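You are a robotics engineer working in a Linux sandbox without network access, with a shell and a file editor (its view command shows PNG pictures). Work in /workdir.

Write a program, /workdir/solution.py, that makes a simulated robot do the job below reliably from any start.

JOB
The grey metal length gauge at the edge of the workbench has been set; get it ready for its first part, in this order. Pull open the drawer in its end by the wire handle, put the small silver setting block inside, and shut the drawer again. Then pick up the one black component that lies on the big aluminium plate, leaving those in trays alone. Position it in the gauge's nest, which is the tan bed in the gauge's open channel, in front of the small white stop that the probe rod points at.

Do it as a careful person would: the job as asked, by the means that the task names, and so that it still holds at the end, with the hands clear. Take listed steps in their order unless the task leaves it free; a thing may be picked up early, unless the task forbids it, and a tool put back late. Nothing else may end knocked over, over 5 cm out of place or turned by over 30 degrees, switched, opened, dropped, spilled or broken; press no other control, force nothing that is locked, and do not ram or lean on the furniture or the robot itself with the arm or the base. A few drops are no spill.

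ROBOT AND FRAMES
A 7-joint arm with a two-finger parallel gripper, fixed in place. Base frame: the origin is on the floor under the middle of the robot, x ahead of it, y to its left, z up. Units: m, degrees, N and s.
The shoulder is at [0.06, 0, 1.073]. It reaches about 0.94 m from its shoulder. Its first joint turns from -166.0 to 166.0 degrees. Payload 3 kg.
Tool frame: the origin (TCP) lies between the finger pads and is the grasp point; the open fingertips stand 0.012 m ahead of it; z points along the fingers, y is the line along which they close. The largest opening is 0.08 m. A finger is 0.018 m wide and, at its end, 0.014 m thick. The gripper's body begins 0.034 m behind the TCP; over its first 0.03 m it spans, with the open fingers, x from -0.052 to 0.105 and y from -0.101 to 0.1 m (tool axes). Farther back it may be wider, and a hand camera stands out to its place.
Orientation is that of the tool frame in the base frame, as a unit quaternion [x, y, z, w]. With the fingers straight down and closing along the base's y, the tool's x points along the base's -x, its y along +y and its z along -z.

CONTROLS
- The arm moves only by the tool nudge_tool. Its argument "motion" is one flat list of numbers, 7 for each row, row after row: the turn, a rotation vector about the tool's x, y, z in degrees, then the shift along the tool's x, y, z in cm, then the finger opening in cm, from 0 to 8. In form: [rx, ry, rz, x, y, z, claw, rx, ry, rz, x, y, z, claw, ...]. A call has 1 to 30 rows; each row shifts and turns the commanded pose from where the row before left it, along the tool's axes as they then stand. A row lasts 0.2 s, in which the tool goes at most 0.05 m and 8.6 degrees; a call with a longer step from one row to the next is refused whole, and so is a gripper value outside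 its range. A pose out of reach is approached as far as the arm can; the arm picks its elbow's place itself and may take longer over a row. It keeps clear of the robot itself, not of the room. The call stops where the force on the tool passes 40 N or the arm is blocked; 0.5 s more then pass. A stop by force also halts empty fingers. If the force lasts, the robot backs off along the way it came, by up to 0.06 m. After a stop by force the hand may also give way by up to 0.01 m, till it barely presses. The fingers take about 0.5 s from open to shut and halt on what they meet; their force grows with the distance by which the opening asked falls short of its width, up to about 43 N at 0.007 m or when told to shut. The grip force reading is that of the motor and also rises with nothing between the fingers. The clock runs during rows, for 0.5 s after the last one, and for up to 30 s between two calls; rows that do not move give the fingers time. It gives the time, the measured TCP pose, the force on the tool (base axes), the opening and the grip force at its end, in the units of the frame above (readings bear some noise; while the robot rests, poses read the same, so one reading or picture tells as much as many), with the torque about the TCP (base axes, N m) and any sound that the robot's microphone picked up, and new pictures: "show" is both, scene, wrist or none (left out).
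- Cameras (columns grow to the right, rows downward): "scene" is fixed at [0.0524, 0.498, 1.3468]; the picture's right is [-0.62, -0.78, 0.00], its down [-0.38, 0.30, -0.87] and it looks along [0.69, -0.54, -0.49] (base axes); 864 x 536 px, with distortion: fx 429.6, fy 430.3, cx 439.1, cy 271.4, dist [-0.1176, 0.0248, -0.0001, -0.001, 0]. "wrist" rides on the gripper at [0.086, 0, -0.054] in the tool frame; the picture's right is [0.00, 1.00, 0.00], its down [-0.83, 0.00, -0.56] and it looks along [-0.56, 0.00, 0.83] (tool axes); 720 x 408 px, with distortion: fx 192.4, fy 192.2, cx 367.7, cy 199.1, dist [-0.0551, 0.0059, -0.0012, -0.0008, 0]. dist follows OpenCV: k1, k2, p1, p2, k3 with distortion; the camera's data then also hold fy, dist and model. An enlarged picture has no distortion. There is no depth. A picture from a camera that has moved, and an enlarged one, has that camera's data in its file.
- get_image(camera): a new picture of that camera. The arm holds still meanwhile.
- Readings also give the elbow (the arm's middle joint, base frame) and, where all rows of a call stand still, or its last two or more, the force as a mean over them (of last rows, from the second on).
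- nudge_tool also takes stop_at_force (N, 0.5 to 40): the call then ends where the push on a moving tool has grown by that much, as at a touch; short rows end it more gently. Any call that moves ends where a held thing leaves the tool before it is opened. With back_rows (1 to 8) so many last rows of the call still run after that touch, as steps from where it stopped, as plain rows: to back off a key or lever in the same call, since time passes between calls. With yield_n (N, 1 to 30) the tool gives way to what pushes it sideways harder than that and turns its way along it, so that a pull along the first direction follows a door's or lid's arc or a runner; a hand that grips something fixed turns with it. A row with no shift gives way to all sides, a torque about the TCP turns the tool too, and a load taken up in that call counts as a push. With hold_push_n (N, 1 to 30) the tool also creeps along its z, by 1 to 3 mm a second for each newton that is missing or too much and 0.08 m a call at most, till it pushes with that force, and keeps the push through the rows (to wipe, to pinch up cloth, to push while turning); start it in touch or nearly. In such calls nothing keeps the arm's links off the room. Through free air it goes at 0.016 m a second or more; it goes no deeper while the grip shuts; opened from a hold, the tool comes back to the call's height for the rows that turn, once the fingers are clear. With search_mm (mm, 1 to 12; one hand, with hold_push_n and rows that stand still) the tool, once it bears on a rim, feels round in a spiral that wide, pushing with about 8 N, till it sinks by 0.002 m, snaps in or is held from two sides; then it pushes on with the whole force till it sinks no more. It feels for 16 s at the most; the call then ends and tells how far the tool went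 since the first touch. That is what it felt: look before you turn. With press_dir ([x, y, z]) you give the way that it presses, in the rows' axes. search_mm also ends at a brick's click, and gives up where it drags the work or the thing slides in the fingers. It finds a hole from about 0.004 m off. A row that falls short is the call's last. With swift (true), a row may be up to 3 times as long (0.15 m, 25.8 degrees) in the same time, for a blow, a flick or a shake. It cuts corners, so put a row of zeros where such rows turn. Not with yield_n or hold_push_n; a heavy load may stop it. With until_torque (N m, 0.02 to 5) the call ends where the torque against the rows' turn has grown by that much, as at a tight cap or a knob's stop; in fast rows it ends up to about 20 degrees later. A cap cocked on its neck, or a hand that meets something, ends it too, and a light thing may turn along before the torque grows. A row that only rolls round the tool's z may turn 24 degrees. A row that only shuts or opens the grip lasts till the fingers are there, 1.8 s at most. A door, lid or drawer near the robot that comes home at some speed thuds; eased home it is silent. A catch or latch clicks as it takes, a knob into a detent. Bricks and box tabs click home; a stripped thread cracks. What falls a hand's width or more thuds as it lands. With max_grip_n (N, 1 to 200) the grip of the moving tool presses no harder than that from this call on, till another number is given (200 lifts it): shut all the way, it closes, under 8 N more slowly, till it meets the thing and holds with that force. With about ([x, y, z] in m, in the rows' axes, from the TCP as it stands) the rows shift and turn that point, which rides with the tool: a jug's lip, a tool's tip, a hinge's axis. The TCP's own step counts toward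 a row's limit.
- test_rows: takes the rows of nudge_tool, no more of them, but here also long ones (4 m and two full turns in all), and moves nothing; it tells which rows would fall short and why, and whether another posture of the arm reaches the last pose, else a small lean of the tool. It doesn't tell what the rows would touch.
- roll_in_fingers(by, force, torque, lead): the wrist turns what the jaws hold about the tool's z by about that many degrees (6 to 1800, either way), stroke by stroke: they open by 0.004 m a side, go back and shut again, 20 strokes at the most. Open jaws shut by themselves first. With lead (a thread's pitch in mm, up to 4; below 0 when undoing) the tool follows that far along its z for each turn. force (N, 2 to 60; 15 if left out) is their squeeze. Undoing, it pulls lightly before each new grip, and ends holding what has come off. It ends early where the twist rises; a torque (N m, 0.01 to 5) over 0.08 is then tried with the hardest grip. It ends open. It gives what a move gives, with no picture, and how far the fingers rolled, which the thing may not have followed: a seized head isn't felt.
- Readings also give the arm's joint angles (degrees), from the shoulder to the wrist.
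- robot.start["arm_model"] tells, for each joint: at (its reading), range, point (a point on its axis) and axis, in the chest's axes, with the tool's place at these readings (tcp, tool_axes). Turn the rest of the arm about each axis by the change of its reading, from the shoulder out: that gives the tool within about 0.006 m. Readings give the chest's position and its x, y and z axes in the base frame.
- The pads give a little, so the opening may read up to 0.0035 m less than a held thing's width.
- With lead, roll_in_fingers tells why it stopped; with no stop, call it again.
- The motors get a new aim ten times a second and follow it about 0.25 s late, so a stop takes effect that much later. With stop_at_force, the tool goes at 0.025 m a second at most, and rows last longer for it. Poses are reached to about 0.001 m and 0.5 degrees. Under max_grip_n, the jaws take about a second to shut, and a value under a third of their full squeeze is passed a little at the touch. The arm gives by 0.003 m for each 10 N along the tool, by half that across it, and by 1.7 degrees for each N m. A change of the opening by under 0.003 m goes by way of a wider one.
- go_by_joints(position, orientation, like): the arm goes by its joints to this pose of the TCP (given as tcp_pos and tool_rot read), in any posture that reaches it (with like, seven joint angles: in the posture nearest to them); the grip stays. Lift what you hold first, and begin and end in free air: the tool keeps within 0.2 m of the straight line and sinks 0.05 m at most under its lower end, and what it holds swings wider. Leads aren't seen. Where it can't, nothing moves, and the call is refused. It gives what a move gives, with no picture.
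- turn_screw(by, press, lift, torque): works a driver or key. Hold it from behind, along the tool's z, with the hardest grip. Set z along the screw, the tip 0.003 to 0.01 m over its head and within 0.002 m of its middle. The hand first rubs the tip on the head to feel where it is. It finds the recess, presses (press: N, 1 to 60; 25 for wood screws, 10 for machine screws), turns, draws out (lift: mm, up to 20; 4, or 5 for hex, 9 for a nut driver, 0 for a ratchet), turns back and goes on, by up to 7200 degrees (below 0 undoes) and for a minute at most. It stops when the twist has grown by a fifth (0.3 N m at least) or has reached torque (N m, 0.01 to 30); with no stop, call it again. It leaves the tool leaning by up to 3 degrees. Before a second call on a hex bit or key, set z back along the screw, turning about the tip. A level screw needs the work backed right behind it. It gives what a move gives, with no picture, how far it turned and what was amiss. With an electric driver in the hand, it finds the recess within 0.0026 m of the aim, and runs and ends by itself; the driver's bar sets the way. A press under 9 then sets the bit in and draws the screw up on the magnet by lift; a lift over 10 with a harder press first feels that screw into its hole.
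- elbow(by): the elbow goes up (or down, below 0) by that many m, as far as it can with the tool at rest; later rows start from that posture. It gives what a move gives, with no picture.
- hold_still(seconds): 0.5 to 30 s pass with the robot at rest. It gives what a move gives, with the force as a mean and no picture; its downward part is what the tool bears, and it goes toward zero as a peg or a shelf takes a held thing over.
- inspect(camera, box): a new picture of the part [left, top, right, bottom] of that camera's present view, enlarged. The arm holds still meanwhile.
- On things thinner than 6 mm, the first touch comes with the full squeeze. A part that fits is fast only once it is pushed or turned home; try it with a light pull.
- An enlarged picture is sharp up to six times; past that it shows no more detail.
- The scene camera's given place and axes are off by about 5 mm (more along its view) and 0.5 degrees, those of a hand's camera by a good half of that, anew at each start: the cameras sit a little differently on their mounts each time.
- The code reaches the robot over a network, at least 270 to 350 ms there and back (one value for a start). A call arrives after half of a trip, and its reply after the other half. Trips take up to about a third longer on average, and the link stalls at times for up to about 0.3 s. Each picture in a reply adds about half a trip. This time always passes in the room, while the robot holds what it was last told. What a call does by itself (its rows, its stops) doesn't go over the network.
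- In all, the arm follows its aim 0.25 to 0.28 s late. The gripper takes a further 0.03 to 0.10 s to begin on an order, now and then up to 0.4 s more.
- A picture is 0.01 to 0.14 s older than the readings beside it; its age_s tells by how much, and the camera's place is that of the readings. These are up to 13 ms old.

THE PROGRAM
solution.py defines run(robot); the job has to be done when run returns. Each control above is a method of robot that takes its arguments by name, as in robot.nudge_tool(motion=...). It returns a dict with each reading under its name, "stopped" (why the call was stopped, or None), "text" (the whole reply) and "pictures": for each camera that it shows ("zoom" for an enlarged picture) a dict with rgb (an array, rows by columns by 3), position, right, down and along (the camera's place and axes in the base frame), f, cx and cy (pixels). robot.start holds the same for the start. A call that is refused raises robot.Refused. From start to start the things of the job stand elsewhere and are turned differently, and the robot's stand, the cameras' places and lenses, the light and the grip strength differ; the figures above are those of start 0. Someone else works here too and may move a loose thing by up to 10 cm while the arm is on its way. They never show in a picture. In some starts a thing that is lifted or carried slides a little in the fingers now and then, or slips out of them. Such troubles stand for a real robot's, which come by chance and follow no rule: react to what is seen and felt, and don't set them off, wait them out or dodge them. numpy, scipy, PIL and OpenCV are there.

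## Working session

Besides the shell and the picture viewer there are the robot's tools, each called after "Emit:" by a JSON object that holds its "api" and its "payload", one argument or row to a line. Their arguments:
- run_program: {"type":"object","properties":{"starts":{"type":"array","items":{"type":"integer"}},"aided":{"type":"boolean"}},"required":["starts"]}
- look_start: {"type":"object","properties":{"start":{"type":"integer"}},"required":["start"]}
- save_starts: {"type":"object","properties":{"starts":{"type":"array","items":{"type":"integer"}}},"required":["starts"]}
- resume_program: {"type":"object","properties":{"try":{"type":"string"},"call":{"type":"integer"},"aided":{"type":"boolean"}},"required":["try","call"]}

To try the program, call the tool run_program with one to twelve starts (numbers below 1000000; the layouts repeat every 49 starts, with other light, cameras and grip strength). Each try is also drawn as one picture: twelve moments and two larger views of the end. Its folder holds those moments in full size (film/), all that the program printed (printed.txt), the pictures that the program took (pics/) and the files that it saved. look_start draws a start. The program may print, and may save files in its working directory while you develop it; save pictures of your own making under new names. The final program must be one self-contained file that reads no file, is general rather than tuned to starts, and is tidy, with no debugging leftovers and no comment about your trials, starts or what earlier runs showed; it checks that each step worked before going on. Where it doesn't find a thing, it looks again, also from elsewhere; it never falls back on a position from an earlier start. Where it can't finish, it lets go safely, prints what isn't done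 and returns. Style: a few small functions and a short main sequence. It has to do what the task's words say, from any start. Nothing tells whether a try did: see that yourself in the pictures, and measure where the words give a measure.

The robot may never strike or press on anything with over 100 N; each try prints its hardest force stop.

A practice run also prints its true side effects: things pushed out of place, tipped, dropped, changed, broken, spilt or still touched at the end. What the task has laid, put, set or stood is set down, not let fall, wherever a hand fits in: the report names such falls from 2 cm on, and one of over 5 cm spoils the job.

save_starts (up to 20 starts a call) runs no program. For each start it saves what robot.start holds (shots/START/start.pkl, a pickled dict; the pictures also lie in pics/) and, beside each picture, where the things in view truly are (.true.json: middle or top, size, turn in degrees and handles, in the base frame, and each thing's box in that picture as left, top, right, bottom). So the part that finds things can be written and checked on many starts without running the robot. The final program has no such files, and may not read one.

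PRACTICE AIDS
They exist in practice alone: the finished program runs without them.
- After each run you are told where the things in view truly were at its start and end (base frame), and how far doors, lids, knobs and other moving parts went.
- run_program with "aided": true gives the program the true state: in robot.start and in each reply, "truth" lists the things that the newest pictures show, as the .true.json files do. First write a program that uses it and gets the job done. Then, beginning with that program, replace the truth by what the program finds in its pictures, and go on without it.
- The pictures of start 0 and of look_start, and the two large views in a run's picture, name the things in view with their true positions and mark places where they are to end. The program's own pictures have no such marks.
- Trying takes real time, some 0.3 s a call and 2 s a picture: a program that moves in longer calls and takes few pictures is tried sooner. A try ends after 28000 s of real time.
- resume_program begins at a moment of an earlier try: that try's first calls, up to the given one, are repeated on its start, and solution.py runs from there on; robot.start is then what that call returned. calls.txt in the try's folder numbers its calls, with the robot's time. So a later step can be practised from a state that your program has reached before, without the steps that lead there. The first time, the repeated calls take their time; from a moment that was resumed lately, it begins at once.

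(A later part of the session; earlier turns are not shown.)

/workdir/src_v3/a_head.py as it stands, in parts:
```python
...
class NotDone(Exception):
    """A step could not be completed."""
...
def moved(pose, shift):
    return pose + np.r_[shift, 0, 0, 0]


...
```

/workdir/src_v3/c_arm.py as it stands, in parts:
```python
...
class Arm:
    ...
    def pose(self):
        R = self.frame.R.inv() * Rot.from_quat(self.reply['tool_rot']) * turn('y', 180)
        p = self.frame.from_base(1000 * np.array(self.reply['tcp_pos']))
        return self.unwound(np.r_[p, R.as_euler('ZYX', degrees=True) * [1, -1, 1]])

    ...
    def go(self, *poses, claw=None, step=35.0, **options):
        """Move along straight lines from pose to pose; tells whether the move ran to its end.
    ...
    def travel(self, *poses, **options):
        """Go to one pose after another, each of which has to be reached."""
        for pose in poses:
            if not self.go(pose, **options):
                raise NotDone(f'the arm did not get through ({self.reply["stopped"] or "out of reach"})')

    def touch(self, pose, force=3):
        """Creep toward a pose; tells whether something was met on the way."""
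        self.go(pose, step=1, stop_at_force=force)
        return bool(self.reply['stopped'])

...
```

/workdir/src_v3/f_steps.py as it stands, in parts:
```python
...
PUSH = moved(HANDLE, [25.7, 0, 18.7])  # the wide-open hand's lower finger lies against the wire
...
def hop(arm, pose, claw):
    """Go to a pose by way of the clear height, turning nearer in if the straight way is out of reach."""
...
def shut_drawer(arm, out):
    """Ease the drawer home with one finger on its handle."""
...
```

View /workdir/runs/034_start3005/film.png

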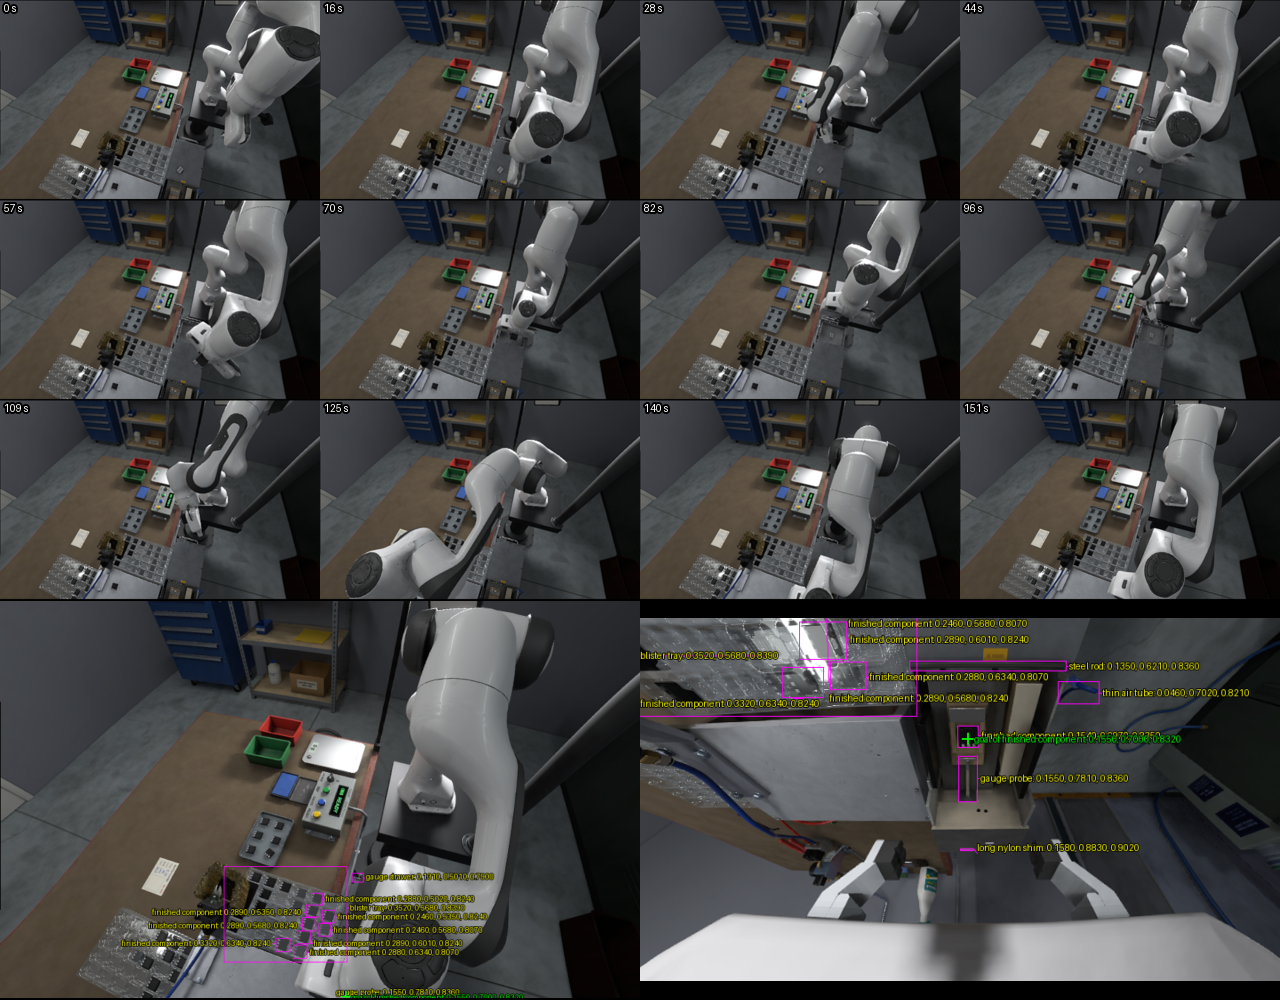

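```bash
cd /workdir && cat mk.sh && wc -l src/*.py && cat src/f_steps.py
```

```text
#!/bin/bash
cd /workdir; cat src/a_head.py src/b_find.py src/c_arm.py src/d_see.py src/e_plan.py src/f_steps.py $@ > solution.py; python3 -c "import solution"
  100 src/a_head.py
   44 src/b_find.py
   99 src/c_arm.py
  115 src/d_see.py
   74 src/dbg.py
  153 src/e_plan.py
  190 src/f_steps.py
   17 src/x_collect.py
   23 src/x_drop.py
   20 src/x_dropb.py
   15 src/x_re.py
   13 src/x_test.py
  863 total


# ---- The steps ----

HANDLE = np.array([-303.7, 25, -12, -65, -26.8, 46])  # gripped from aslant, so that a finger fits behind the wire
PUSH = moved(HANDLE, [25.7, 0, 18.7])  # the wide-open hand's lower finger lies against the wire
PULL = 130  # how far the drawer is opened


def over_cover(heading):
    return np.array([-180, 25, CLEAR, heading, 0, 0])


def find_gauge(arm):
    """Spot the gauge, confirm it from above, then survey it and the camera's mount from three sides."""
    score, frame = max((spot_gauge(pic) for pic in arm.robot.start['pictures'].values()), key=lambda s: s[0])
    for bearing in (0, 0, -45, 45, 90, -90):
        if score > .5:
            arm.frame = frame
            arm.go(raised(over_cover(-45), 230))
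        else:
            arm.frame = Frame(yaw=bearing)
            arm.go([450, 0, 350, 0, 0, 0])
        above = score > .5
        score, frame = spot_gauge(arm.look().pic)
        if above and score > .68:
            arm.frame, pics = frame, []
            arm.reply = arm.robot.elbow(by=.2)
            for heading in (90, 0, -90):
                arm.travel(over_cover(heading))
                pics.append(arm.look(COVER).pic)
            arm.frame, arm.mount, agreeing = survey(pics, frame)
            if agreeing >= 10:
                return
    raise NotDone('the gauge was not found')


def hop(arm, pose, claw):
    """Go to a pose by way of the clear height, turning nearer in if the straight way is out of reach."""
    arm.rise()
    here, there = arm.pose(), raised(pose, CLEAR)
    if not way_fits(arm, [here, there], claw, 0):
        arm.travel(arm.drawn_in(here), arm.drawn_in(there))
    arm.travel(*([there, pose] if pose[2] < CLEAR else [pose]), claw=claw)


def open_drawer(arm):
    """Grip the wire handle and pull; returns how far the drawer came out."""
    off, aside, out = np.array([-10.3, 0, 12.3]), np.array([35, 0, 35]), 0
    hop(arm, moved(HANDLE, off + aside), claw=13)
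    for miss in (0, 0, 1.5, -1.5, 3, -3):
        grip = moved(HANDLE, [miss - out, 0, 0])
        arm.travel(moved(grip, off))
        arm.touch(grip, 6)
        if arm.pose()[2] - grip[2] < 4:
            arm.fingers(0, force=18)
            if arm.width() > 4:
                held = arm.pose()
                arm.go(moved(held, [out - PULL, 0, 0]), step=12, yield_n=4)
                out += held[0] - arm.pose()[0]
            arm.fingers(13)
        arm.go(moved(arm.pose(), off))
        if out > PULL - 20:
            break
    arm.travel(moved(arm.pose(), aside), raised(HANDLE, CLEAR))
    if out <= PULL - 20:
        raise NotDone(f'the drawer came out by {out:.0f} mm only')
    return out


def shut_drawer(arm, out):
    """Ease the drawer home with one finger on its handle."""
    hop(arm, moved(PUSH, [0, 0, 45]), claw=70)
    arm.travel(*(moved(PUSH, [x - out, 0, z]) for x, z in ((10, 42), (-15, 16), (-15, 0))))
    arm.go(moved(PUSH, [-20, 0, 0]), step=10, stop_at_force=15)
    home = any(arm.touch(moved(PUSH, [8, 0, 0]), force) and arm.pose()[0] > PUSH[0] - 4 for force in (6, 10))
    arm.go(moved(arm.pose(), [-15, 0, 0]))
    if not home:
        raise NotDone('the drawer did not go home')


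def search(arm, thing, lookouts):
    """Look over one area after another till the thing is seen."""
    for area, pose in lookouts:
        hop(arm, np.array(pose, float), claw=80)
        spot = locate(arm.look(area), thing, area)
        if spot:
            return spot
    raise NotDone(f'the {thing.name} was not found')


def come_down(arm, move):
    """Lower the fingertips till they touch; tells whether that was at the height planned."""
    _, near, above, pose = way_in(move.pose)
    if np.abs(arm.unwound(near) - arm.pose()).max() > 12:
        hop(arm, near, move.claw)
    arm.travel(above, claw=move.claw)
    arm.touch(moved(pose, -5 * UP))
    return arm.pose()[2] - pose[2] < (4.5 if move.claw else 8)


def carry(arm, thing, move):
    """Grip the thing and take it along the way while it stays in the fingers; tells whether it was gripped."""
    arm.go(moved(arm.pose(), thing.gap * UP))
    arm.fingers(0, force=25)
    gripped = arm.width() > 14
    if gripped:
        arm.go(*move.way)
    return gripped


def slide(arm, move):
    """Press lightly on the thing under the fingertips and draw it along."""
    down = tool(move.pose).inv().apply(-UP).tolist()
    return arm.go(raised(move.way[0], arm.pose()[2]), step=3, hold_push_n=5, press_dir=down)


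def let_go(arm):
    """Lower whatever is held till it stands, release it, and withdraw."""
    if arm.claw == 0 and arm.width() > 2:
        arm.touch(moved(arm.pose(), -90 * UP))
        arm.fingers(max(arm.width(), 24) + 6)
    if arm.pose()[2] < 80:
        for pose in way_in(arm.pose())[2:0:-1]:
            arm.go(pose)
    arm.rise()


def relocate(arm, thing, spot, plan):
    """Look closely at the thing, plan anew by that look, and move it; tells whether the hand got hold."""
    move = plan(spot)
    hop(arm, way_in(move.pose)[1], move.claw)
    area = around(spot.foot, 12)
    spot = locate(arm.look(area), thing, area)
    move = spot and plan(spot)
    held = move and come_down(arm, move) and (carry(arm, thing, move) if move.claw else slide(arm, move))
    let_go(arm)
    return held


def tray_filled(arm, tray):
    """Whether something lies on the tray's plain floor, any way up."""
    floor = (tray[0] - 42, COVER[0] + 10, tray[1] - 53, tray[1] + 53, tray[2])
    hop(arm, np.array([tray[0] + 40, tray[1], 100, 0, 0, 0]), claw=80)
    view = arm.look(floor)
    flat = flatten(view, view.tones(2.5)[0], grid(*floor, 1))
    return cv2.morphologyEx(flat, cv2.MORPH_BLACKHAT, np.ones((15, 15))).max() > .2


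def stow_block(arm, out):
    """Put the block into the open drawer, and see that it is there."""
    tray = TRAY - [out, 0, 0]
    for _ in range(6):
        spot = search(arm, BLOCK, [(COVER, over_cover(heading)) for heading in (0, 60, -60)])
        if relocate(arm, BLOCK, spot, lambda spot: plan_block(arm, spot, tray)) and tray_filled(arm, tray):
            return
    raise NotDone('the setting block did not get into the drawer')


def nest_component(arm):
    """Move the component, looking after each move, till it is seen to lie in the nest."""
    over_nest = np.array([-20, 0, 90, 0, 15, 0])
    hop(arm, over_nest, claw=80)
    arm.frame = Frame(*arm.frame.to_base([0, bed_middle(arm.look(CHANNEL)), 0])[:2], arm.frame.yaw)
    nest = [(CHANNEL, over_nest)]
    plate = [(PLATE, [-20, -110, CLEAR, -50, 20, 0]), (PLATE, [10, -210, CLEAR, -30, 25, 0])]
    spot = search(arm, COMPONENT, plate * 2)
    for _ in range(12):
        relocate(arm, COMPONENT, spot, lambda spot: plan_component(arm, spot))
        spot = search(arm, COMPONENT, (nest + plate if arm.pose()[1] > -55 else plate + nest) * 2)
        if abs(spot.foot[0]) < 6 and abs(spot.foot[1]) + .22 * abs(askew(spot)) < 1.9:  # flat between the rails
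            return
    raise NotDone('the component did not come to lie in the nest')


def run(robot):
    arm = Arm(robot)
    left = ['open the drawer', 'put the block in', 'shut the drawer', 'put the component in the nest']
    try:
        find_gauge(arm)
        out = open_drawer(arm)
        left.pop(0)
        stow_block(arm, out)
        left.pop(0)
        shut_drawer(arm, out)
        left.pop(0)
        nest_component(arm)
    except (NotDone, robot.Refused) as trouble:
        print(f'Not done: {"; ".join(left)}. Reason: {trouble}.')
    let_go(arm)
```

```bash
cd /workdir && cat src/a_head.py src/c_arm.py
```

```text
"""Get the length gauge ready: setting block into its drawer, black component into its nest.

Lengths are in mm.  Once the gauge is found, everything is in its frame: the origin is the middle of
the nest's bed, x runs from the drawer toward the probe, y away from the bench, z up.
"""
from collections import namedtuple
from itertools import chain, product

import cv2
import numpy as np
from scipy.ndimage import map_coordinates
from scipy.optimize import least_squares
from scipy.spatial.transform import Rotation as Rot

NEST_HEIGHT = 832.0
CLEAR = 165.0  # from this height up the hand is clear of everything on the bench
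UP = np.array([0.0, 0.0, 1.0])


class NotDone(Exception):
    """A step could not be completed."""


# ---- Poses, frames and cameras ----

def turn(axis, degrees):
    return Rot.from_euler(axis, degrees, degrees=True)


def tool(pose):
    """Orientation of a pose [x, y, z, heading, pitch, roll].  The fingers point down with the camera
    behind them; pitch leans them toward the heading, roll to the left of it."""
    return turn('ZYX', pose[3:] * [1, -1, 1]) * turn('y', 180)


def moved(pose, shift):
    return pose + np.r_[shift, 0, 0, 0]


def backed(pose, distance):
    """The pose drawn back along the fingers."""
    return moved(pose, tool(pose).apply([0, 0, -distance]))


def raised(pose, z):
    return moved(pose, (z - pose[2]) * UP)


class Frame:
    """A level frame at the height of the nest."""

    def __init__(self, x=0.0, y=0.0, yaw=0.0):
        self.origin, self.yaw, self.R = np.array([x, y, NEST_HEIGHT]), yaw, turn('z', yaw)

    def to_base(self, p):
        return self.R.apply(p) + self.origin

    def from_base(self, p):
        return self.R.inv().apply(p - self.origin)


class View:
    """A picture and its camera in a frame; `mount` is the camera's shift and turn on its holder."""

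    def __init__(self, pic, frame, mount=np.zeros(6)):
        axes = np.c_[pic['right'], pic['down'], pic['along']]
        self.pic, self.rgb = pic, pic['rgb']
        self.eye = frame.from_base(1000 * np.array(pic['position']) + axes @ mount[:3])
        self.axes = frame.R.as_matrix().T @ axes @ Rot.from_rotvec(mount[3:], degrees=True).as_matrix()
        self.f, self.c = np.array([pic['f'], pic.get('fy', pic['f'])]), np.array([pic['cx'], pic['cy']])
        self.dist = np.array(pic.get('dist', np.zeros(5)), float)

    def project(self, p):
        q = (np.asarray(p, float) - self.eye) @ self.axes
        x, y = np.moveaxis(q[..., :2] / np.maximum(q[..., 2:], 1.0), -1, 0)
        k1, k2, p1, p2, _ = self.dist
        r2 = np.minimum(x * x + y * y, 6.0)
        s = 1 + k1 * r2 + k2 * r2 * r2 + 2 * (p1 * y + p2 * x)
        return np.stack([x * s + p2 * r2, y * s + p1 * r2], -1) * self.f + self.c

    def hit(self, uv, z):
        """Where the ray through a pixel meets the level z."""
        xy = cv2.undistortPoints(((np.array(uv) - self.c) / self.f).reshape(1, 1, 2), np.eye(3), self.dist)
        ray = self.axes @ np.r_[xy.ravel(), 1]
        return self.eye + ray * (z - self.eye[2]) / min(ray[2], -1e-3)

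    def sample(self, image, p):
        """Values of a one-channel image at points of the scene; nan outside the picture."""
        return map_coordinates(image, np.moveaxis(self.project(p), -1, 0)[::-1], order=1, cval=np.nan)

    def tones(self, blur=0.7):
        """Log brightness and log red-to-blue ratio."""
        rgb = cv2.GaussianBlur(self.rgb.astype(np.float32), (0, 0), blur) + 8
        return np.log(rgb.mean(2)), np.log(rgb[..., 0] / rgb[..., 2])


def grid(x0, x1, y0, y1, z, step):
    """Points over a level area."""
    x, y = np.meshgrid(np.arange(x0, x1 + 1e-6, step), np.arange(y0, y1 + 1e-6, step))
    return np.stack([x, y, np.full(x.shape, float(z))], -1)


# ---- Moving the arm ----

class Arm:
    """The robot, moved and read in the present frame."""

    def __init__(self, robot):
        self.robot, self.reply = robot, robot.start
        self.frame, self.mount, self.claw = Frame(), np.zeros(6), 80.0
        self.slack = np.zeros(3)  # how far the commanded place lies from the measured one

    def shoulder(self):
        start = self.robot.start
        return self.frame.from_base(1000 * np.add(start['chest position'], start['arm_model']['point'][1]))

    def bearing(self, p):
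        """The heading from the shoulder to a place."""
        x, y, _ = p[:3] - self.shoulder()
        return np.degrees(np.arctan2(y, x))

    def unwound(self, pose):
        """The pose with its heading counted within the range of the last joint."""
        low = self.bearing(pose) - 135
        return np.r_[pose[:3], low + (pose[3] - low) % 360, pose[4:]]

    def drawn_in(self, pose, radius=680):
        """The pose brought toward the shoulder, to where the hand can take any lean."""
        outward = (pose[:3] - self.shoulder()) * [1, 1, 0]
        return moved(pose, outward * min(radius / np.linalg.norm(outward) - 1, 0))

    def pose(self):
        R = self.frame.R.inv() * Rot.from_quat(self.reply['tool_rot']) * turn('y', 180)
        p = self.frame.from_base(1000 * np.array(self.reply['tcp_pos']))
        return self.unwound(np.r_[p, R.as_euler('ZYX', degrees=True) * [1, -1, 1]])

    def width(self):
        return 1000 * self.reply['gripper_width']

    def go(self, *poses, claw=None, step=35.0, **options):
        """Move along straight lines from pose to pose; tells whether the move ran to its end.
        A pose given twice is paused at, so that its corner is not cut."""
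        self.claw = self.claw if claw is None else claw
        path = [moved(self.pose(), self.slack)]
        for pose in map(self.unwound, poses):
            change = pose - path[-1]
            count = 1 + int(max(np.linalg.norm(change[:3]) / step, np.abs(change[3:]).sum() / 8))
            path += list(np.linspace(path[-1], pose, count + 1)[1:])
        rows = [np.r_[(tool(a).inv() * tool(b)).as_rotvec(degrees=True), tool(a).inv().apply((b - a)[:3]) / 10,
                      self.claw / 10] for a, b in zip(path, path[1:])]
        for i in range(0, len(rows), 30):
            self.reply = self.robot.nudge_tool(motion=np.concatenate(rows[i:i + 30]).tolist(), **options)
            if self.reply['stopped']:
                break
        miss = (path[-1] - self.pose())[:3]
        arrived = not self.reply['stopped'] and np.linalg.norm(miss) < 8
        self.slack = .7 * np.clip(miss, -2, 2) * arrived
        return arrived

    def travel(self, *poses, **options):
        """Go to one pose after another, each of which has to be reached."""
        for pose in poses:
            if not self.go(pose, **options):
                raise NotDone(f'the arm did not get through ({self.reply["stopped"] or "out of reach"})')

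    def touch(self, pose, force=3):
        """Creep toward a pose; tells whether something was met on the way."""
        self.go(pose, step=1, stop_at_force=force)
        return bool(self.reply['stopped'])

    def fingers(self, claw, force=200):
        self.claw = claw
        self.reply = self.robot.nudge_tool(motion=[0, 0, 0, 0, 0, 0, claw / 10] * 3, max_grip_n=force)

    def rise(self):
        if self.pose()[2] < CLEAR - 10:
            self.go(raised(self.pose(), CLEAR))

    def camera(self):
        """The wrist camera where it is now, without a new picture."""
        start = self.robot.start
        pic = dict(start['pictures']['wrist'])
        since = Rot.from_quat(self.reply['tool_rot']) * Rot.from_quat(start['tool_rot']).inv()
        pic['position'] = self.reply['tcp_pos'] + since.apply(np.subtract(pic['position'], start['tcp_pos']))
        pic.update({axis: since.apply(np.array(pic[axis])) for axis in ('right', 'down', 'along')})
        return View(pic, self.frame, self.mount)

    def look(self, area=None, rim=22):
        """A wrist picture; with an area (x0, x1, y0, y1, level), enlarged round it."""
        if area is None:
            return View(self.robot.get_image(camera='wrist')['pictures']['wrist'], self.frame, self.mount)
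        camera, (x0, x1, y0, y1, level) = self.camera(), area
        size = np.array(camera.rgb.shape[1::-1])
        corners = list(product((x0 - rim, x1 + rim), (y0 - rim, y1 + rim), (level, level + 9)))
        uv = np.clip(camera.project(corners), 0, size)
        half = size * np.clip((np.ptp(uv, axis=0) / size).max(), 1 / 6, 1) / 2
        centre = np.clip((uv.min(0) + uv.max(0)) / 2, half, size - half)
        box = np.r_[centre - half, centre + half].round().astype(int).tolist()
        return View(self.robot.inspect(camera='wrist', box=box)['pictures']['zoom'], self.frame, self.mount)
```

```bash
cd /workdir && ls; ls runs 2>/dev/null | tail; cat src/dbg.py; cat sm.py lg.py
```

```text
ba.py
ba2.py
ba3.py
base.py
dev.py
ex1.py
ex2.py
ex3.py
ex4.py
ex5.py
ex6.py
final_a.py
fine.pkl
geo.py
kin.py
lg.py
mk.sh
mont.py
pics
reach.py
reach2.py
reach3.py
runs
shots
show.py
sm.py
solution.py
src
src_v1
src_v2
src_v3
start0
stat1.py
t_all.py
t_ba.py
t_bed.py
t_cal.py
t_ch.py
t_coarse.py
t_drag.py
t_drag2.py
t_fine.py
t_fine2.py
t_h2.py
t_h3.py
t_hard.py
t_loc.py
t_mc.py
t_place.py
t_plan.py
t_plan2.py
t_rect.py
t_tab.py
t_tray.py
t_x.py
t_yaw.py
tab.py
truth.py
v
v_ch.py
v_drop.py
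v_pr.py
034_start3010
034_start3014
034_start3017
034_start3022
034_start3026
034_start3030
034_start3034
034_start3038
034_start3042
034_start3046

import pickle, traceback
_run = run
class Spy:
    def __init__(s, robot):
        s._r = robot; s.start = robot.start; s.Refused = robot.Refused; s.n = 0; s.k = 0; s.arm = None; s.T = {}; s.comps = []
        s.note(robot.start)
    def note(s, r):
        t = r.get('truth')
        if t:
            for x in (t if isinstance(t, list) else t['things']):
                if x['name'] not in ('finished component', 'setting block', 'gauge nest', 'gauge drawer'): continue
                if x['name'] == 'finished component':
                    s.comps.append(x); continue
                s.T[x['name']] = x
            if 'gauge nest' in s.T and 'gauge drawer' in s.T:
                ax = s.T['gauge drawer']['axis']; F = Frame(*np.array(s.T['gauge nest']['top'][:2]) * 1000, np.degrees(np.arctan2(-ax[1], -ax[0])))
                for x in s.comps:
                    c = F.from_base(1000 * np.array(x['centre']))
                    if c[2] > 25 or (c[1] > -60 and c[0] > -290) or (c[2] > 10 and c[0] > -45): s.T[x['name']] = x
                s.comps = []
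    def __getattr__(s, name):
        f = getattr(s._r, name)
        def call(**kw):
            r = f(**kw); s.n += 1; s.note(r); a = s.arm
            if r.get('pictures'):
                s.k += 1
                pic = list(r['pictures'].values())[0]
                d = dict(pic={k: v for k, v in pic.items() if k != 'rgb'}, png=cv2.imencode('.png', pic['rgb'])[1], truth=dict(s.T), frame=(*a.frame.origin[:2], a.frame.yaw), mount=a.mount, reply={k: v for k, v in a.reply.items() if k not in ('pictures', 'truth')}, stack=[x.name for x in traceback.extract_stack()[-5:-1]])
                pickle.dump(d, open(f'p{s.k:02d}.pkl', 'wb'))
                log(f'  [{s.n}] pic {s.k}', d['stack'][-2])
            elif 'tcp_pos' in r and VERBOSE:
                p = a.frame.from_base(1000 * np.array(r['tcp_pos'])); e = (a.frame.R.inv() * Rot.from_quat(r['tool_rot']) * turn('y', 180)).as_euler('ZYX', degrees=True) * [1, -1, 1]
                log(f'  [{s.n}] {name[:5]} t{r["t"]:.0f}', p.round(1), e.round(1), 'F', np.round(r['contact_force'], 1), f'w{r["gripper_width"]*1000:.1f}/{r["finger_force"]:.0f}', np.round(r['joint angles']).astype(int), r['stopped'] or '', r.get('sound', ''))
            return r
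        return call
VERBOSE = True
def log(*a):
    with open('log.txt', 'a') as f: print(*a, file=f)
_init = Arm.__init__
def _init2(self, robot):
    _init(self, robot); robot.arm = self
Arm.__init__ = _init2
def run(robot):
    np.set_printoptions(suppress=True, linewidth=200)
    globals()["_run"](Spy(robot))
_locate = locate
def locate(view, thing, area):
    s = _locate(view, thing, area)
    log('  locate', thing.name, np.round(area), s and (s.foot.round(1), int(s.yaw), round(float(s.score), 2)))
    return s
_pc = plan_component
def plan_component(arm, spot):
    r = _pc(arm, spot); log('  plan', arm.unwound(r.pose)[3:].round(), round(r.claw), '->', np.round(r.way[-1]), 'z', round(r.way[0][2])); return r
_bo = best_outline
def best_outline(view, light, thing, area, step, yaws):
    s = _bo(view, light, thing, area, step, yaws)
    if step == 1: log(f'  coarse {s.score:.2f}', s.foot)
    return s
_go = Arm.go
def _go2(self, *a, **k):
    r = _go(self, *a, **k); pose = a[-1]
    if r: log('     miss', (self.pose() - self.unwound(np.array(pose, float)))[:3].round(1))
    return r
Arm.go = _go2
_me = cv2.morphologyEx
def _me2(a, op, k):
    r = _me(a, op, k)
    if op == cv2.MORPH_BLACKHAT and k.shape == (15, 15): log(f'  TRAY {r.max():.2f}')
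    return r
cv2.morphologyEx = _me2
_bm = bed_middle
def bed_middle(view):
    r = _bm(view); log(f'  BED {r:.2f}'); return r
import sys,glob,re,numpy as np
M=[]
for n in sys.argv[1:]:
  for run in sorted(glob.glob(f'runs/{int(n):03d}_start*')):
    L=open(run+'/log.txt').read().splitlines(); o=[]
    for i,l in enumerate(L):
        if 'miss' in l: M.append([float(x) for x in re.findall(r'-?[\d.]+',l)])
        if 'TRAY' in l: o.append('T'+l.split()[1][1:])
        if 'BED' in l: o.append('bed'+l.split()[1])
        if 'coarse' in l: sc=l.split()[1]
        if l.strip().startswith('locate'):
            t=l.split(']',1)[1] if not l.strip().startswith('[') else ''; w=re.findall(r"-?\d+\.?\d*",t)
            o.append(('B' if 'block' in l else 'C')+(f'({float(w[0]):.0f},{float(w[1]):.{1 if abs(float(w[1]))<6 else 0}f},{w[3]})' if w else '-')+sc[1:])
        if 'plan' in l and 'relocate' in ''.join(L[max(i-3,0):i]): o.append('g'+','.join(re.findall(r'-?\d+',l)[:4]))
        if 'stopped' in l and 'changed by as much' not in l: o.append('!!'+re.match(r'\s*(\[\d+\])',l)[1]+l[l.index('stopped'):].replace('stopped in row','r').replace('the held thing left the tool; the commanded pose is now the measured one','SLIP'+l[l.index(' t'):l.index(']',l.index(' t'))])[:90])
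    print(run[5:],' '.join(o),open(run+'/printed.txt').read().strip())
M=np.array(M); print('miss std',M.std(0).round(2),'99%',np.percentile(abs(M),99,0).round(1))
import sys,glob,re
run=glob.glob(f'runs/{int(sys.argv[1]):03d}_start{sys.argv[2]}')[0]
a,b=(int(sys.argv[3]),int(sys.argv[4])) if len(sys.argv)>3 else (0,999)
n=0
for l in open(run+'/log.txt'):
    m=re.match(r'\s*\[(\d+)\]',l)
    if m: n=int(m[1])
    if a<=n<=b and 'miss' not in l:
        l=re.sub(r'the force on the tool changed.*','TOUCH',l); l=re.sub(r'\s+',' ',l).replace('nudge ','').replace('[ ','[').replace(' ]',']')
        print(l[:230])
```

```bash
cd /workdir && ls runs/034_start3005; sed -n 46,60p runs/034_start3005/calls.txt | cut -c1-300; for d in runs/033_start*; do s=${d##*start}; echo == $s; grep -n -E "\[ ?-2(7|8|9)[0-9]\.[0-9]* +2[0-9]\.[0-9]* +[0-9]\.[0-9]*\]" $d/log.txt | sed 's/the force on the tool changed.*/TOUCH/' | cut -c1-200; done
```

```text
calls.txt
film
film.png
pics
printed.txt
solution.py
46 86.1 s nudge_tool
47 90.6 s nudge_tool
48 92.2 s nudge_tool
49 93.8 s nudge_tool
50 95.0 s nudge_tool
51 96.1 s nudge_tool
52 102.0 s nudge_tool
53 106.2 s nudge_tool
54 107.2 s nudge_tool
55 109.1 s nudge_tool
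56 113.9 s nudge_tool
57 115.4 s nudge_tool
58 115.7 s inspect
59 117.3 s nudge_tool
60 119.7 s nudge_tool
== 2001
78:  [44] nudge t97 [-298.9   25.6    6.4] [-65.1 -26.7  45.9] F [ 0.6 -0.2 -4.4] w70.3/2 [  8  28  -8 122  69  62 -20]  
80:  [45] nudge t103 [-275.7   25.2    4.5] [-65.3 -26.9  45.7] F [-0.9 -1.3 -1.3] w70.0/1 [ 10  30  -9 119  70  62 -19] stopped in row 28: TOUCH
81:  [46] nudge t104 [-291.1   25.1    4.5] [-65.2 -26.8  45.8] F [ 0.1 -0.8  0. ] w70.1/0 [ 10  29 -10 121  70  62 -20]  
== 2005
78:  [44] nudge t92 [-299.    25.3    5.6] [-65.1 -27.   46. ] F [-0.7 -0.8 -2.2] w70.3/1 [-50  15  11 145  74  52 -28]  
80:  [45] nudge t97 [-277.3   24.3    5.9] [-64.7 -26.9  46.1] F [-0.7 -0.3 -2.2] w70.2/1 [-49  17  11 142  74  51 -26] stopped in row 23: TOUCH
== 2009
78:  [44] nudge t92 [-297.5   24.2    7.1] [-65.  -26.8  46. ] F [-1.1 -0.7 -0.7] w70.4/1 [-24  20 -22 138  74  63 -28]  
81:  [46] nudge t98 [-291.    23.3    6.5] [-65.2 -26.8  46. ] F [ 1.6 -0.7 -0.1] w69.9/0 [-24  20 -21 137  74  62 -28]  
== 2013
111:  [61] nudge t120 [-297.9   26.8    6.9] [-65.2 -26.8  45.7] F [-1.5 -0.1  0. ] w70.0/0 [-78  19 -10 137  73  58 -26]  
113:  [62] nudge t126 [-277.5   26.1    6.7] [-65.1 -27.   46.1] F [-1.1  2.4 -0.9] w70.5/1 [-79  21  -7 135  74  58 -25] stopped in row 24: TOUCH
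114:  [63] nudge t127 [-292.3   25.7    8.2] [-65.2 -26.5  46.2] F [0.  0.6 0.3] w70.1/0 [-80  19  -8 137  74  58 -26]  
== 2017
78:  [44] nudge t98 [-298.2   25.7    6.5] [-65.1 -26.7  46. ] F [-1.8  0.6 -2. ] w70.3/2 [-71  20 -17 137  75  61 -27]  
80:  [45] nudge t104 [-276.6   24.3    4.2] [-65.1 -27.1  46. ] F [-1.6  1.4 -0.6] w70.2/1 [-70  22 -16 134  76  61 -25] stopped in row 27: TOUCH
81:  [46] nudge t105 [-291.1   23.7    5.7] [-65.  -27.1  46.2] F [-0.1 -0.2 -0.1] w70.1/0 [-71  21 -17 135  75  61 -26]  
== 2021
78:  [44] nudge t94 [-299.1   24.9    5.9] [-65.3 -26.8  45.8] F [ 0.1  0.  -0.3] w69.8/0 [-85  28 -13 123  65  66 -23]  
81:  [46] nudge t100 [-292.1   24.3    6.7] [-64.8 -26.8  46. ] F [0.  0.2 0.3] w69.3/0 [-85  28 -12 122  65  66 -23]  
== 2025
78:  [44] nudge t93 [-296.4   25.8    7.6] [-65.2 -27.2  46. ] F [-0.4 -1.3 -1.7] w70.4/2 [ 69  10  -2 153  93  49 -32]  
80:  [45] nudge t99 [-276.5   22.9    5.6] [-65.2 -26.8  46.1] F [-1.2 -1.6 -0.5] w69.9/0 [ 69  12  -1 149  94  48 -31] stopped in row 26: TOUCH
81:  [46] nudge t100 [-290.9   24.     5.9] [-65.3 -26.7  46. ] F [0.2 0.8 0. ] w69.8/0 [ 68  10  -2 152  94  48 -32]  
== 2029
78:  [44] nudge t93 [-298.6   26.3    7.4] [-65.2 -26.7  45.9] F [0.3 0.  0.4] w70.0/0 [-21  15 -19 144  79  58 -30]  
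80:  [45] nudge t99 [-277.8   24.9    6.5] [-64.8 -26.8  45.8] F [-1.6 -0.3 -1.2] w70.2/1 [-20  17 -18 141  79  58 -28] stopped in row 26: TOUCH
81:  [46] nudge t100 [-290.6   24.9    8.1] [-64.8 -26.7  45.9] F [ 0.3  0.7 -0.4] w69.8/0 [-21  16 -19 143  78  58 -29]  
== 2033
78:  [44] nudge t94 [-298.6   24.8    6.6] [-65.3 -26.6  45.9] F [-1.7  0.9 -0.9] w70.1/0 [   3  -41 -109  154   20   32   -2]  
80:  [45] nudge t100 [-277.4   23.3    5.9] [-65.3 -26.6  45.9] F [-0.6  0.9 -1.5] w70.3/1 [   8  -42 -111  151   20   30    0] stopped in row 26: TOUCH
81:  [46] nudge t101 [-292.1   23.4    5.9] [-65.3 -26.6  45.9] F [ 0.8 -0.3 -0.9] w69.9/0 [   5  -41 -110  153   20   31   -2]  
== 2037
77:  [44] nudge t92 [-298.9   26.9    7.3] [-65.  -26.9  46. ] F [ 1.1 -2.2 -1.9] w69.9/1 [ 61   9   6 153  92  48 -32]  
79:  [45] nudge t98 [-278.8   25.4    6.7] [-65.1 -26.9  46. ] F [-0.3 -1.6 -1.6] w70.0/1 [ 61  12   6 150  92  47 -30] stopped in row 24: TOUCH
== 2041
78:  [44] nudge t94 [-297.2   23.7    4.5] [-65.  -26.8  46. ] F [ 0.1 -1.  -2.3] w70.1/1 [ 76   9 -21 155  84  55 -34]  
81:  [46] nudge t101 [-290.8   26.2    5.8] [-65.3 -26.9  45.7] F [-0.2 -0.8 -0.8] w69.7/0 [ 76   9 -20 155  85  54 -33]  
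== 2045
78:  [44] nudge t94 [-299.4   23.9    6.8] [-65.1 -26.7  45.6] F [ 0.7 -1.4 -3.9] w70.1/2 [ 13  20  -3 135  78  54 -23]  
80:  [45] nudge t99 [-278.    23.8    6.7] [-65.6 -26.8  45.7] F [-1.8 -1.9 -1.1] w70.0/1 [ 14  22  -2 132  78  53 -22] stopped in row 23: TOUCH
81:  [46] nudge t100 [-292.1   24.3    7.9] [-65.6 -26.7  45.7] F [-0.9 -0.5  0.1] w69.5/0 [ 13  21  -2 134  78  53 -23]  
```

```bash
cd /workdir && python3 - <<'E'
p='src/f_steps.py'; s=open(p).read()
old=s[s.index('def shut_drawer'):s.index('def search')]
new='''def shut_drawer(arm, out):
    """Ease the drawer home with one finger on its handle, till a firmer push takes it no farther."""
    hop(arm, moved(PUSH, [0, 0, 45]), claw=70)
    arm.travel(*(moved(PUSH, [x - out, 0, z]) for x, z in ((10, 42), (-15, 16), (-15, 0))))
    arm.go(moved(PUSH, [-20, 0, 0]), step=10, stop_at_force=15)
    for force in (6, 10, 12, 12):
        before = arm.pose()[0]
        home = arm.touch(moved(PUSH, [12, 0, 0]), force) and PUSH[0] - 4 < arm.pose()[0] < before + 1.5
        if home:
            break
    arm.go(moved(arm.pose(), [-15, 0, 0]))
    if not home:
        raise NotDone('the drawer did not go home')


'''
open(p,'w').write(s.replace(old,new))
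E
./mk.sh src/dbg.py
```

```text
(no output)
```

Emit:
{"api": "run_program", "payload": {
  "starts": [3005,1038,1064,2025]
}}

```text
start 3005: the program ran to its end; ended at 146 s after 71 calls; force stops 0; side effects: none; picture: runs/035_start3005/film.png
truly, at the start (base frame, m): gauge drawer middle [0.131, 0.504, 0.79], slid to 0.0 (shut 0.0, open 0.15); setting block middle [0.157, 0.568, 0.837], turned -117.0 degrees; finished component middle [0.415, 0.727, 0.868], turned -173.0 degrees; gauge nest top [0.155, 0.7, 0.832], turned 90.0 degrees; steel rod middle [0.135, 0.621, 0.836], turned 90.0 degrees; finished component middle [0.246, 0.535, 0.824], turned 90.0 degrees; finished component middle [0.288, 0.502, 0.824], turned 89.0 degrees; finished component middle [0.246, 0.535, 0.807], turned 90.0 degrees; finished component middle [0.289, 0.535, 0.824], turned 91.0 degrees; finished component middle [0.246, 0.568, 0.807], turned 91.0 degrees; finished component middle [0.289, 0.568, 0.824], turned 89.0 degrees; finished component middle [0.331, 0.502, 0.824], turned 91.0 degrees; finished component middle [0.289, 0.601, 0.824], turned 90.0 degrees; finished component middle [0.332, 0.535, 0.824], turned 88.0 degrees; thin air tube middle [0.046, 0.702, 0.821]; finished component middle [0.374, 0.503, 0.841], turned 89.0 degrees
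truly, at the end (base frame, m): gauge drawer middle [0.131, 0.504, 0.79], slid to -0.0 (shut 0.0, open 0.15); finished component middle [0.155, 0.7, 0.835], turned -180.0 degrees; gauge nest top [0.155, 0.7, 0.832], turned 90.0 degrees; steel rod middle [0.135, 0.621, 0.836], turned 90.0 degrees; gauge probe middle [0.155, 0.781, 0.836], slid to -0.0 (shut 0.0, open 0.036); thin air tube middle [0.046, 0.702, 0.821]; long nylon shim middle [0.158, 0.883, 0.902], turned 90.0 degrees; finished component middle [0.289, 0.601, 0.824], turned 90.0 degrees; finished component middle [0.288, 0.634, 0.807], turned 89.0 degrees; finished component middle [0.246, 0.568, 0.807], turned 91.0 degrees; finished component middle [0.246, 0.535, 0.824], turned 90.0 degrees; finished component middle [0.289, 0.568, 0.824], turned 89.0 degrees; finished component middle [0.332, 0.634, 0.824], turned 91.0 degrees; finished component middle [0.289, 0.535, 0.824], turned 91.0 degrees; blister tray middle [0.352, 0.568, 0.839], turned 90.0 degrees; finished component middle [0.288, 0.502, 0.824], turned 89.0 degrees
truly, parts that move: gauge drawer slides from 0 (shut) to 150 (open) mm: 0 at the start, 0 to 129.3 on the way, -0 at the end; reset button slides from 0 (shut) to 4 (open) mm: -0 at the start, -0 to -0 on the way, -0 at the end; gauge button slides from 0 (shut) to 4 (open) mm: -0 at the start, -0 to -0 on the way, -0 at the end; nip button slides from 0 (shut) to 4 (open) mm: -0 at the start, -0 to -0 on the way, -0 at the end; bench power switch turns from 0 (shut) to 90 (open) degrees: 90 at the start, 90 to 90 on the way, 90 at the end; gauge probe slides from 0 (shut) to 36 (open) mm: -0 at the start, -0 to -0 on the way, -0 at the end; second far bristle tips slides from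 0 (shut) to 28 (open) mm: -0 at the start, -0 to -0 on the way, -0 at the end; far nipper jaw turns from 0 (shut) to 7 (open) degrees: 7 at the start, 7 to 7 on the way, 7 at the end

start 1038: the program ran to its end; ended at 155 s after 72 calls; force stops 0; side effects: none; picture: runs/035_start1038/film.png
truly, at the start (base frame, m): gauge drawer middle [0.263, -0.52, 0.79], slid to 0.0 (shut 0.0, open 0.15); setting block middle [0.295, -0.592, 0.837], turned 37.0 degrees; finished component middle [0.309, -0.756, 0.868], turned -30.0 degrees; gauge nest top [0.386, -0.675, 0.832], turned -45.0 degrees; reset button middle [-0.071, -0.518, 0.837], slid to -0.0 (shut 0.0, open 0.004); gauge button middle [-0.106, -0.484, 0.837], slid to -0.0 (shut 0.0, open 0.004); finished component middle [0.151, -0.63, 0.824], turned -46.0 degrees; nip button middle [-0.141, -0.448, 0.837], slid to -0.0 (shut 0.0, open 0.004); finished component middle [0.205, -0.623, 0.824], turned -45.0 degrees; finished component middle [0.121, -0.66, 0.824], turned -44.0 degrees; finished component middle [0.174, -0.653, 0.824], turned -44.0 degrees; finished component middle [0.205, -0.622, 0.807], turned -45.0 degrees; finished component middle [0.091, -0.691, 0.841], turned -46.0 degrees; finished component middle [0.144, -0.683, 0.824], turned -47.0 degrees; finished component middle [0.198, -0.676, 0.824], turned -46.0 degrees; finished component middle [0.228, -0.646, 0.807], turned -44.0 degrees
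truly, at the end (base frame, m): finished component middle [0.384, -0.676, 0.835], turned 46.0 degrees; gauge nest top [0.386, -0.675, 0.832], turned -45.0 degrees; steel rod middle [0.344, -0.606, 0.836], turned -45.0 degrees; gauge probe middle [0.443, -0.733, 0.836], slid to -0.0 (shut 0.0, open 0.036); nylon shim middle [0.524, -0.761, 0.902], turned -45.0 degrees; thin air tube middle [0.464, -0.599, 0.821]; nylon shim middle [0.531, -0.768, 0.902], turned -45.0 degrees; long nylon shim middle [0.513, -0.806, 0.902], turned -45.0 degrees; finished component middle [0.221, -0.7, 0.824], turned -45.0 degrees; finished component middle [0.245, -0.723, 0.807], turned -46.0 degrees; finished component middle [0.228, -0.646, 0.807], turned -44.0 degrees; finished component middle [0.198, -0.676, 0.824], turned -46.0 degrees; finished component middle [0.214, -0.753, 0.824], turned -44.0 degrees; finished component middle [0.174, -0.653, 0.824], turned -44.0 degrees; blister tray middle [0.153, -0.722, 0.839], turned -45.0 degrees; finished component middle [0.144, -0.683, 0.824], turned -47.0 degrees
truly, parts that move: gauge drawer slides from 0 (shut) to 150 (open) mm: 0 at the start, 0 to 132.8 on the way, 0 at the end; reset button slides from 0 (shut) to 4 (open) mm: -0 at the start, -0 to -0 on the way, -0 at the end; gauge button slides from 0 (shut) to 4 (open) mm: -0 at the start, -0 to -0 on the way, -0 at the end; nip button slides from 0 (shut) to 4 (open) mm: -0 at the start, -0 to -0 on the way, -0 at the end; bench power switch turns from 0 (shut) to 90 (open) degrees: 90 at the start, 90 to 90 on the way, 90 at the end; gauge probe slides from 0 (shut) to 36 (open) mm: -0 at the start, -0 to -0 on the way, -0 at the end; second far bristle tips slides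 from 0 (shut) to 28 (open) mm: -0 at the start, -0 to -0 on the way, -0 at the end

start 1064: the program ran to its end; ended at 154 s after 72 calls; force stops 0; side effects: none; picture: runs/035_start1064/film.png
truly, at the start (base frame, m): gauge drawer middle [0.181, 0.454, 0.79], slid to 0.0 (shut 0.0, open 0.15); setting block middle [0.199, 0.406, 0.837], turned 23.0 degrees; finished component middle [0.384, 0.645, 0.868], turned 80.0 degrees; gauge nest top [0.205, 0.65, 0.832], turned 90.0 degrees; steel rod middle [0.185, 0.571, 0.836], turned 90.0 degrees; finished component middle [0.295, 0.485, 0.824], turned 90.0 degrees; finished component middle [0.338, 0.452, 0.824], turned 89.0 degrees; finished component middle [0.338, 0.485, 0.824], turned 91.0 degrees; finished component middle [0.295, 0.518, 0.807], turned 91.0 degrees; finished component middle [0.338, 0.518, 0.824], turned 89.0 degrees; finished component middle [0.339, 0.551, 0.824], turned 90.0 degrees; finished component middle [0.381, 0.452, 0.824], turned 91.0 degrees; finished component middle [0.381, 0.485, 0.824], turned 88.0 degrees; blister tray middle [0.402, 0.519, 0.839], turned 90.0 degrees; finished component middle [0.424, 0.453, 0.841], turned 89.0 degrees; thin air tube middle [0.095, 0.652, 0.821]
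truly, at the end (base frame, m): gauge drawer middle [0.181, 0.454, 0.79], slid to 0.0 (shut 0.0, open 0.15); finished component middle [0.206, 0.648, 0.835], turned -180.0 degrees; gauge nest top [0.205, 0.65, 0.832], turned 90.0 degrees; steel rod middle [0.185, 0.571, 0.836], turned 90.0 degrees; gauge probe middle [0.205, 0.731, 0.836], slid to -0.0 (shut 0.0, open 0.036); nylon shim middle [0.168, 0.809, 0.902], turned 90.0 degrees; thin air tube middle [0.095, 0.652, 0.821]; nylon shim middle [0.168, 0.819, 0.902], turned 90.0 degrees; long nylon shim middle [0.207, 0.833, 0.902], turned 90.0 degrees; finished component middle [0.339, 0.551, 0.824], turned 90.0 degrees; finished component middle [0.338, 0.584, 0.807], turned 89.0 degrees; finished component middle [0.295, 0.518, 0.807], turned 91.0 degrees; finished component middle [0.295, 0.485, 0.824], turned 90.0 degrees; finished component middle [0.338, 0.518, 0.824], turned 89.0 degrees; finished component middle [0.382, 0.584, 0.824], turned 91.0 degrees; finished component middle [0.338, 0.485, 0.824], turned 91.0 degrees
truly, parts that move: gauge drawer slides from 0 (shut) to 150 (open) mm: 0 at the start, 0 to 130.1 on the way, 0 at the end; reset button slides from 0 (shut) to 4 (open) mm: -0 at the start, -0 to -0 on the way, -0 at the end; gauge button slides from 0 (shut) to 4 (open) mm: -0 at the start, -0 to -0 on the way, -0 at the end; nip button slides from 0 (shut) to 4 (open) mm: -0 at the start, -0 to -0 on the way, -0 at the end; bench power switch turns from 0 (shut) to 90 (open) degrees: 90 at the start, 90 to 90 on the way, 90 at the end; gauge probe slides from 0 (shut) to 36 (open) mm: -0 at the start, -0 to -0 on the way, -0 at the end; second far bristle tips slides from 0 (shut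) to 28 (open) mm: -0 at the start, -0 to -0 on the way, -0 at the end; second far bristle tuft turns from 0 (shut) to 50 (open) degrees: -0 at the start, -0 to -0 on the way, -0 at the end

start 2025: the program ran to its end; ended at 151 s after 71 calls; force stops 0; side effects: none; picture: runs/035_start2025/film.png
truly, at the start (base frame, m): gauge drawer middle [0.131, 0.504, 0.79], slid to 0.0 (shut 0.0, open 0.15); setting block middle [0.157, 0.568, 0.837], turned -117.0 degrees; finished component middle [0.415, 0.727, 0.868], turned -173.0 degrees; gauge nest top [0.155, 0.7, 0.832], turned 90.0 degrees; finished component middle [0.245, 0.535, 0.824], turned 90.0 degrees; steel rod middle [0.135, 0.621, 0.836], turned 90.0 degrees; finished component middle [0.288, 0.502, 0.824], turned 89.0 degrees; finished component middle [0.245, 0.535, 0.807], turned 90.0 degrees; finished component middle [0.288, 0.535, 0.824], turned 91.0 degrees; finished component middle [0.245, 0.568, 0.807], turned 91.0 degrees; finished component middle [0.331, 0.502, 0.824], turned 91.0 degrees; finished component middle [0.288, 0.568, 0.824], turned 89.0 degrees; finished component middle [0.331, 0.535, 0.824], turned 88.0 degrees; finished component middle [0.289, 0.601, 0.824], turned 90.0 degrees; finished component middle [0.374, 0.503, 0.841], turned 89.0 degrees; reset button middle [0.367, 0.266, 0.837], slid to -0.0 (shut 0.0, open 0.004)
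truly, at the end (base frame, m): gauge drawer middle [0.131, 0.504, 0.79], slid to -0.0 (shut 0.0, open 0.15); finished component middle [0.155, 0.701, 0.835], turned 180.0 degrees; gauge nest top [0.155, 0.7, 0.832], turned 90.0 degrees; steel rod middle [0.135, 0.621, 0.836], turned 90.0 degrees; gauge probe middle [0.155, 0.781, 0.836], slid to -0.0 (shut 0.0, open 0.036); thin air tube middle [0.045, 0.702, 0.821]; long nylon shim middle [0.157, 0.883, 0.902], turned 90.0 degrees; finished component middle [0.289, 0.601, 0.824], turned 90.0 degrees; finished component middle [0.288, 0.634, 0.807], turned 89.0 degrees; finished component middle [0.245, 0.568, 0.807], turned 91.0 degrees; finished component middle [0.245, 0.535, 0.824], turned 90.0 degrees; finished component middle [0.288, 0.568, 0.824], turned 89.0 degrees; finished component middle [0.332, 0.634, 0.824], turned 91.0 degrees; finished component middle [0.288, 0.535, 0.824], turned 91.0 degrees; blister tray middle [0.352, 0.569, 0.839], turned 90.0 degrees; finished component middle [0.288, 0.502, 0.824], turned 89.0 degrees
truly, parts that move: gauge drawer slides from 0 (shut) to 150 (open) mm: 0 at the start, 0 to 130.4 on the way, -0 at the end; reset button slides from 0 (shut) to 4 (open) mm: -0 at the start, -0 to -0 on the way, -0 at the end; gauge button slides from 0 (shut) to 4 (open) mm: -0 at the start, -0 to -0 on the way, -0 at the end; nip button slides from 0 (shut) to 4 (open) mm: -0 at the start, -0 to -0 on the way, -0 at the end; bench power switch turns from 0 (shut) to 90 (open) degrees: 90 at the start, 90 to 90 on the way, 90 at the end; gauge probe slides from 0 (shut) to 36 (open) mm: -0 at the start, -0 to -0 on the way, -0 at the end; second far bristle tips slides from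 0 (shut) to 28 (open) mm: -0 at the start, -0 to -0 on the way, -0 at the end; far nipper jaw turns from 0 (shut) to 7 (open) degrees: 7 at the start, 7 to 7 on the way, 7 at the end
```

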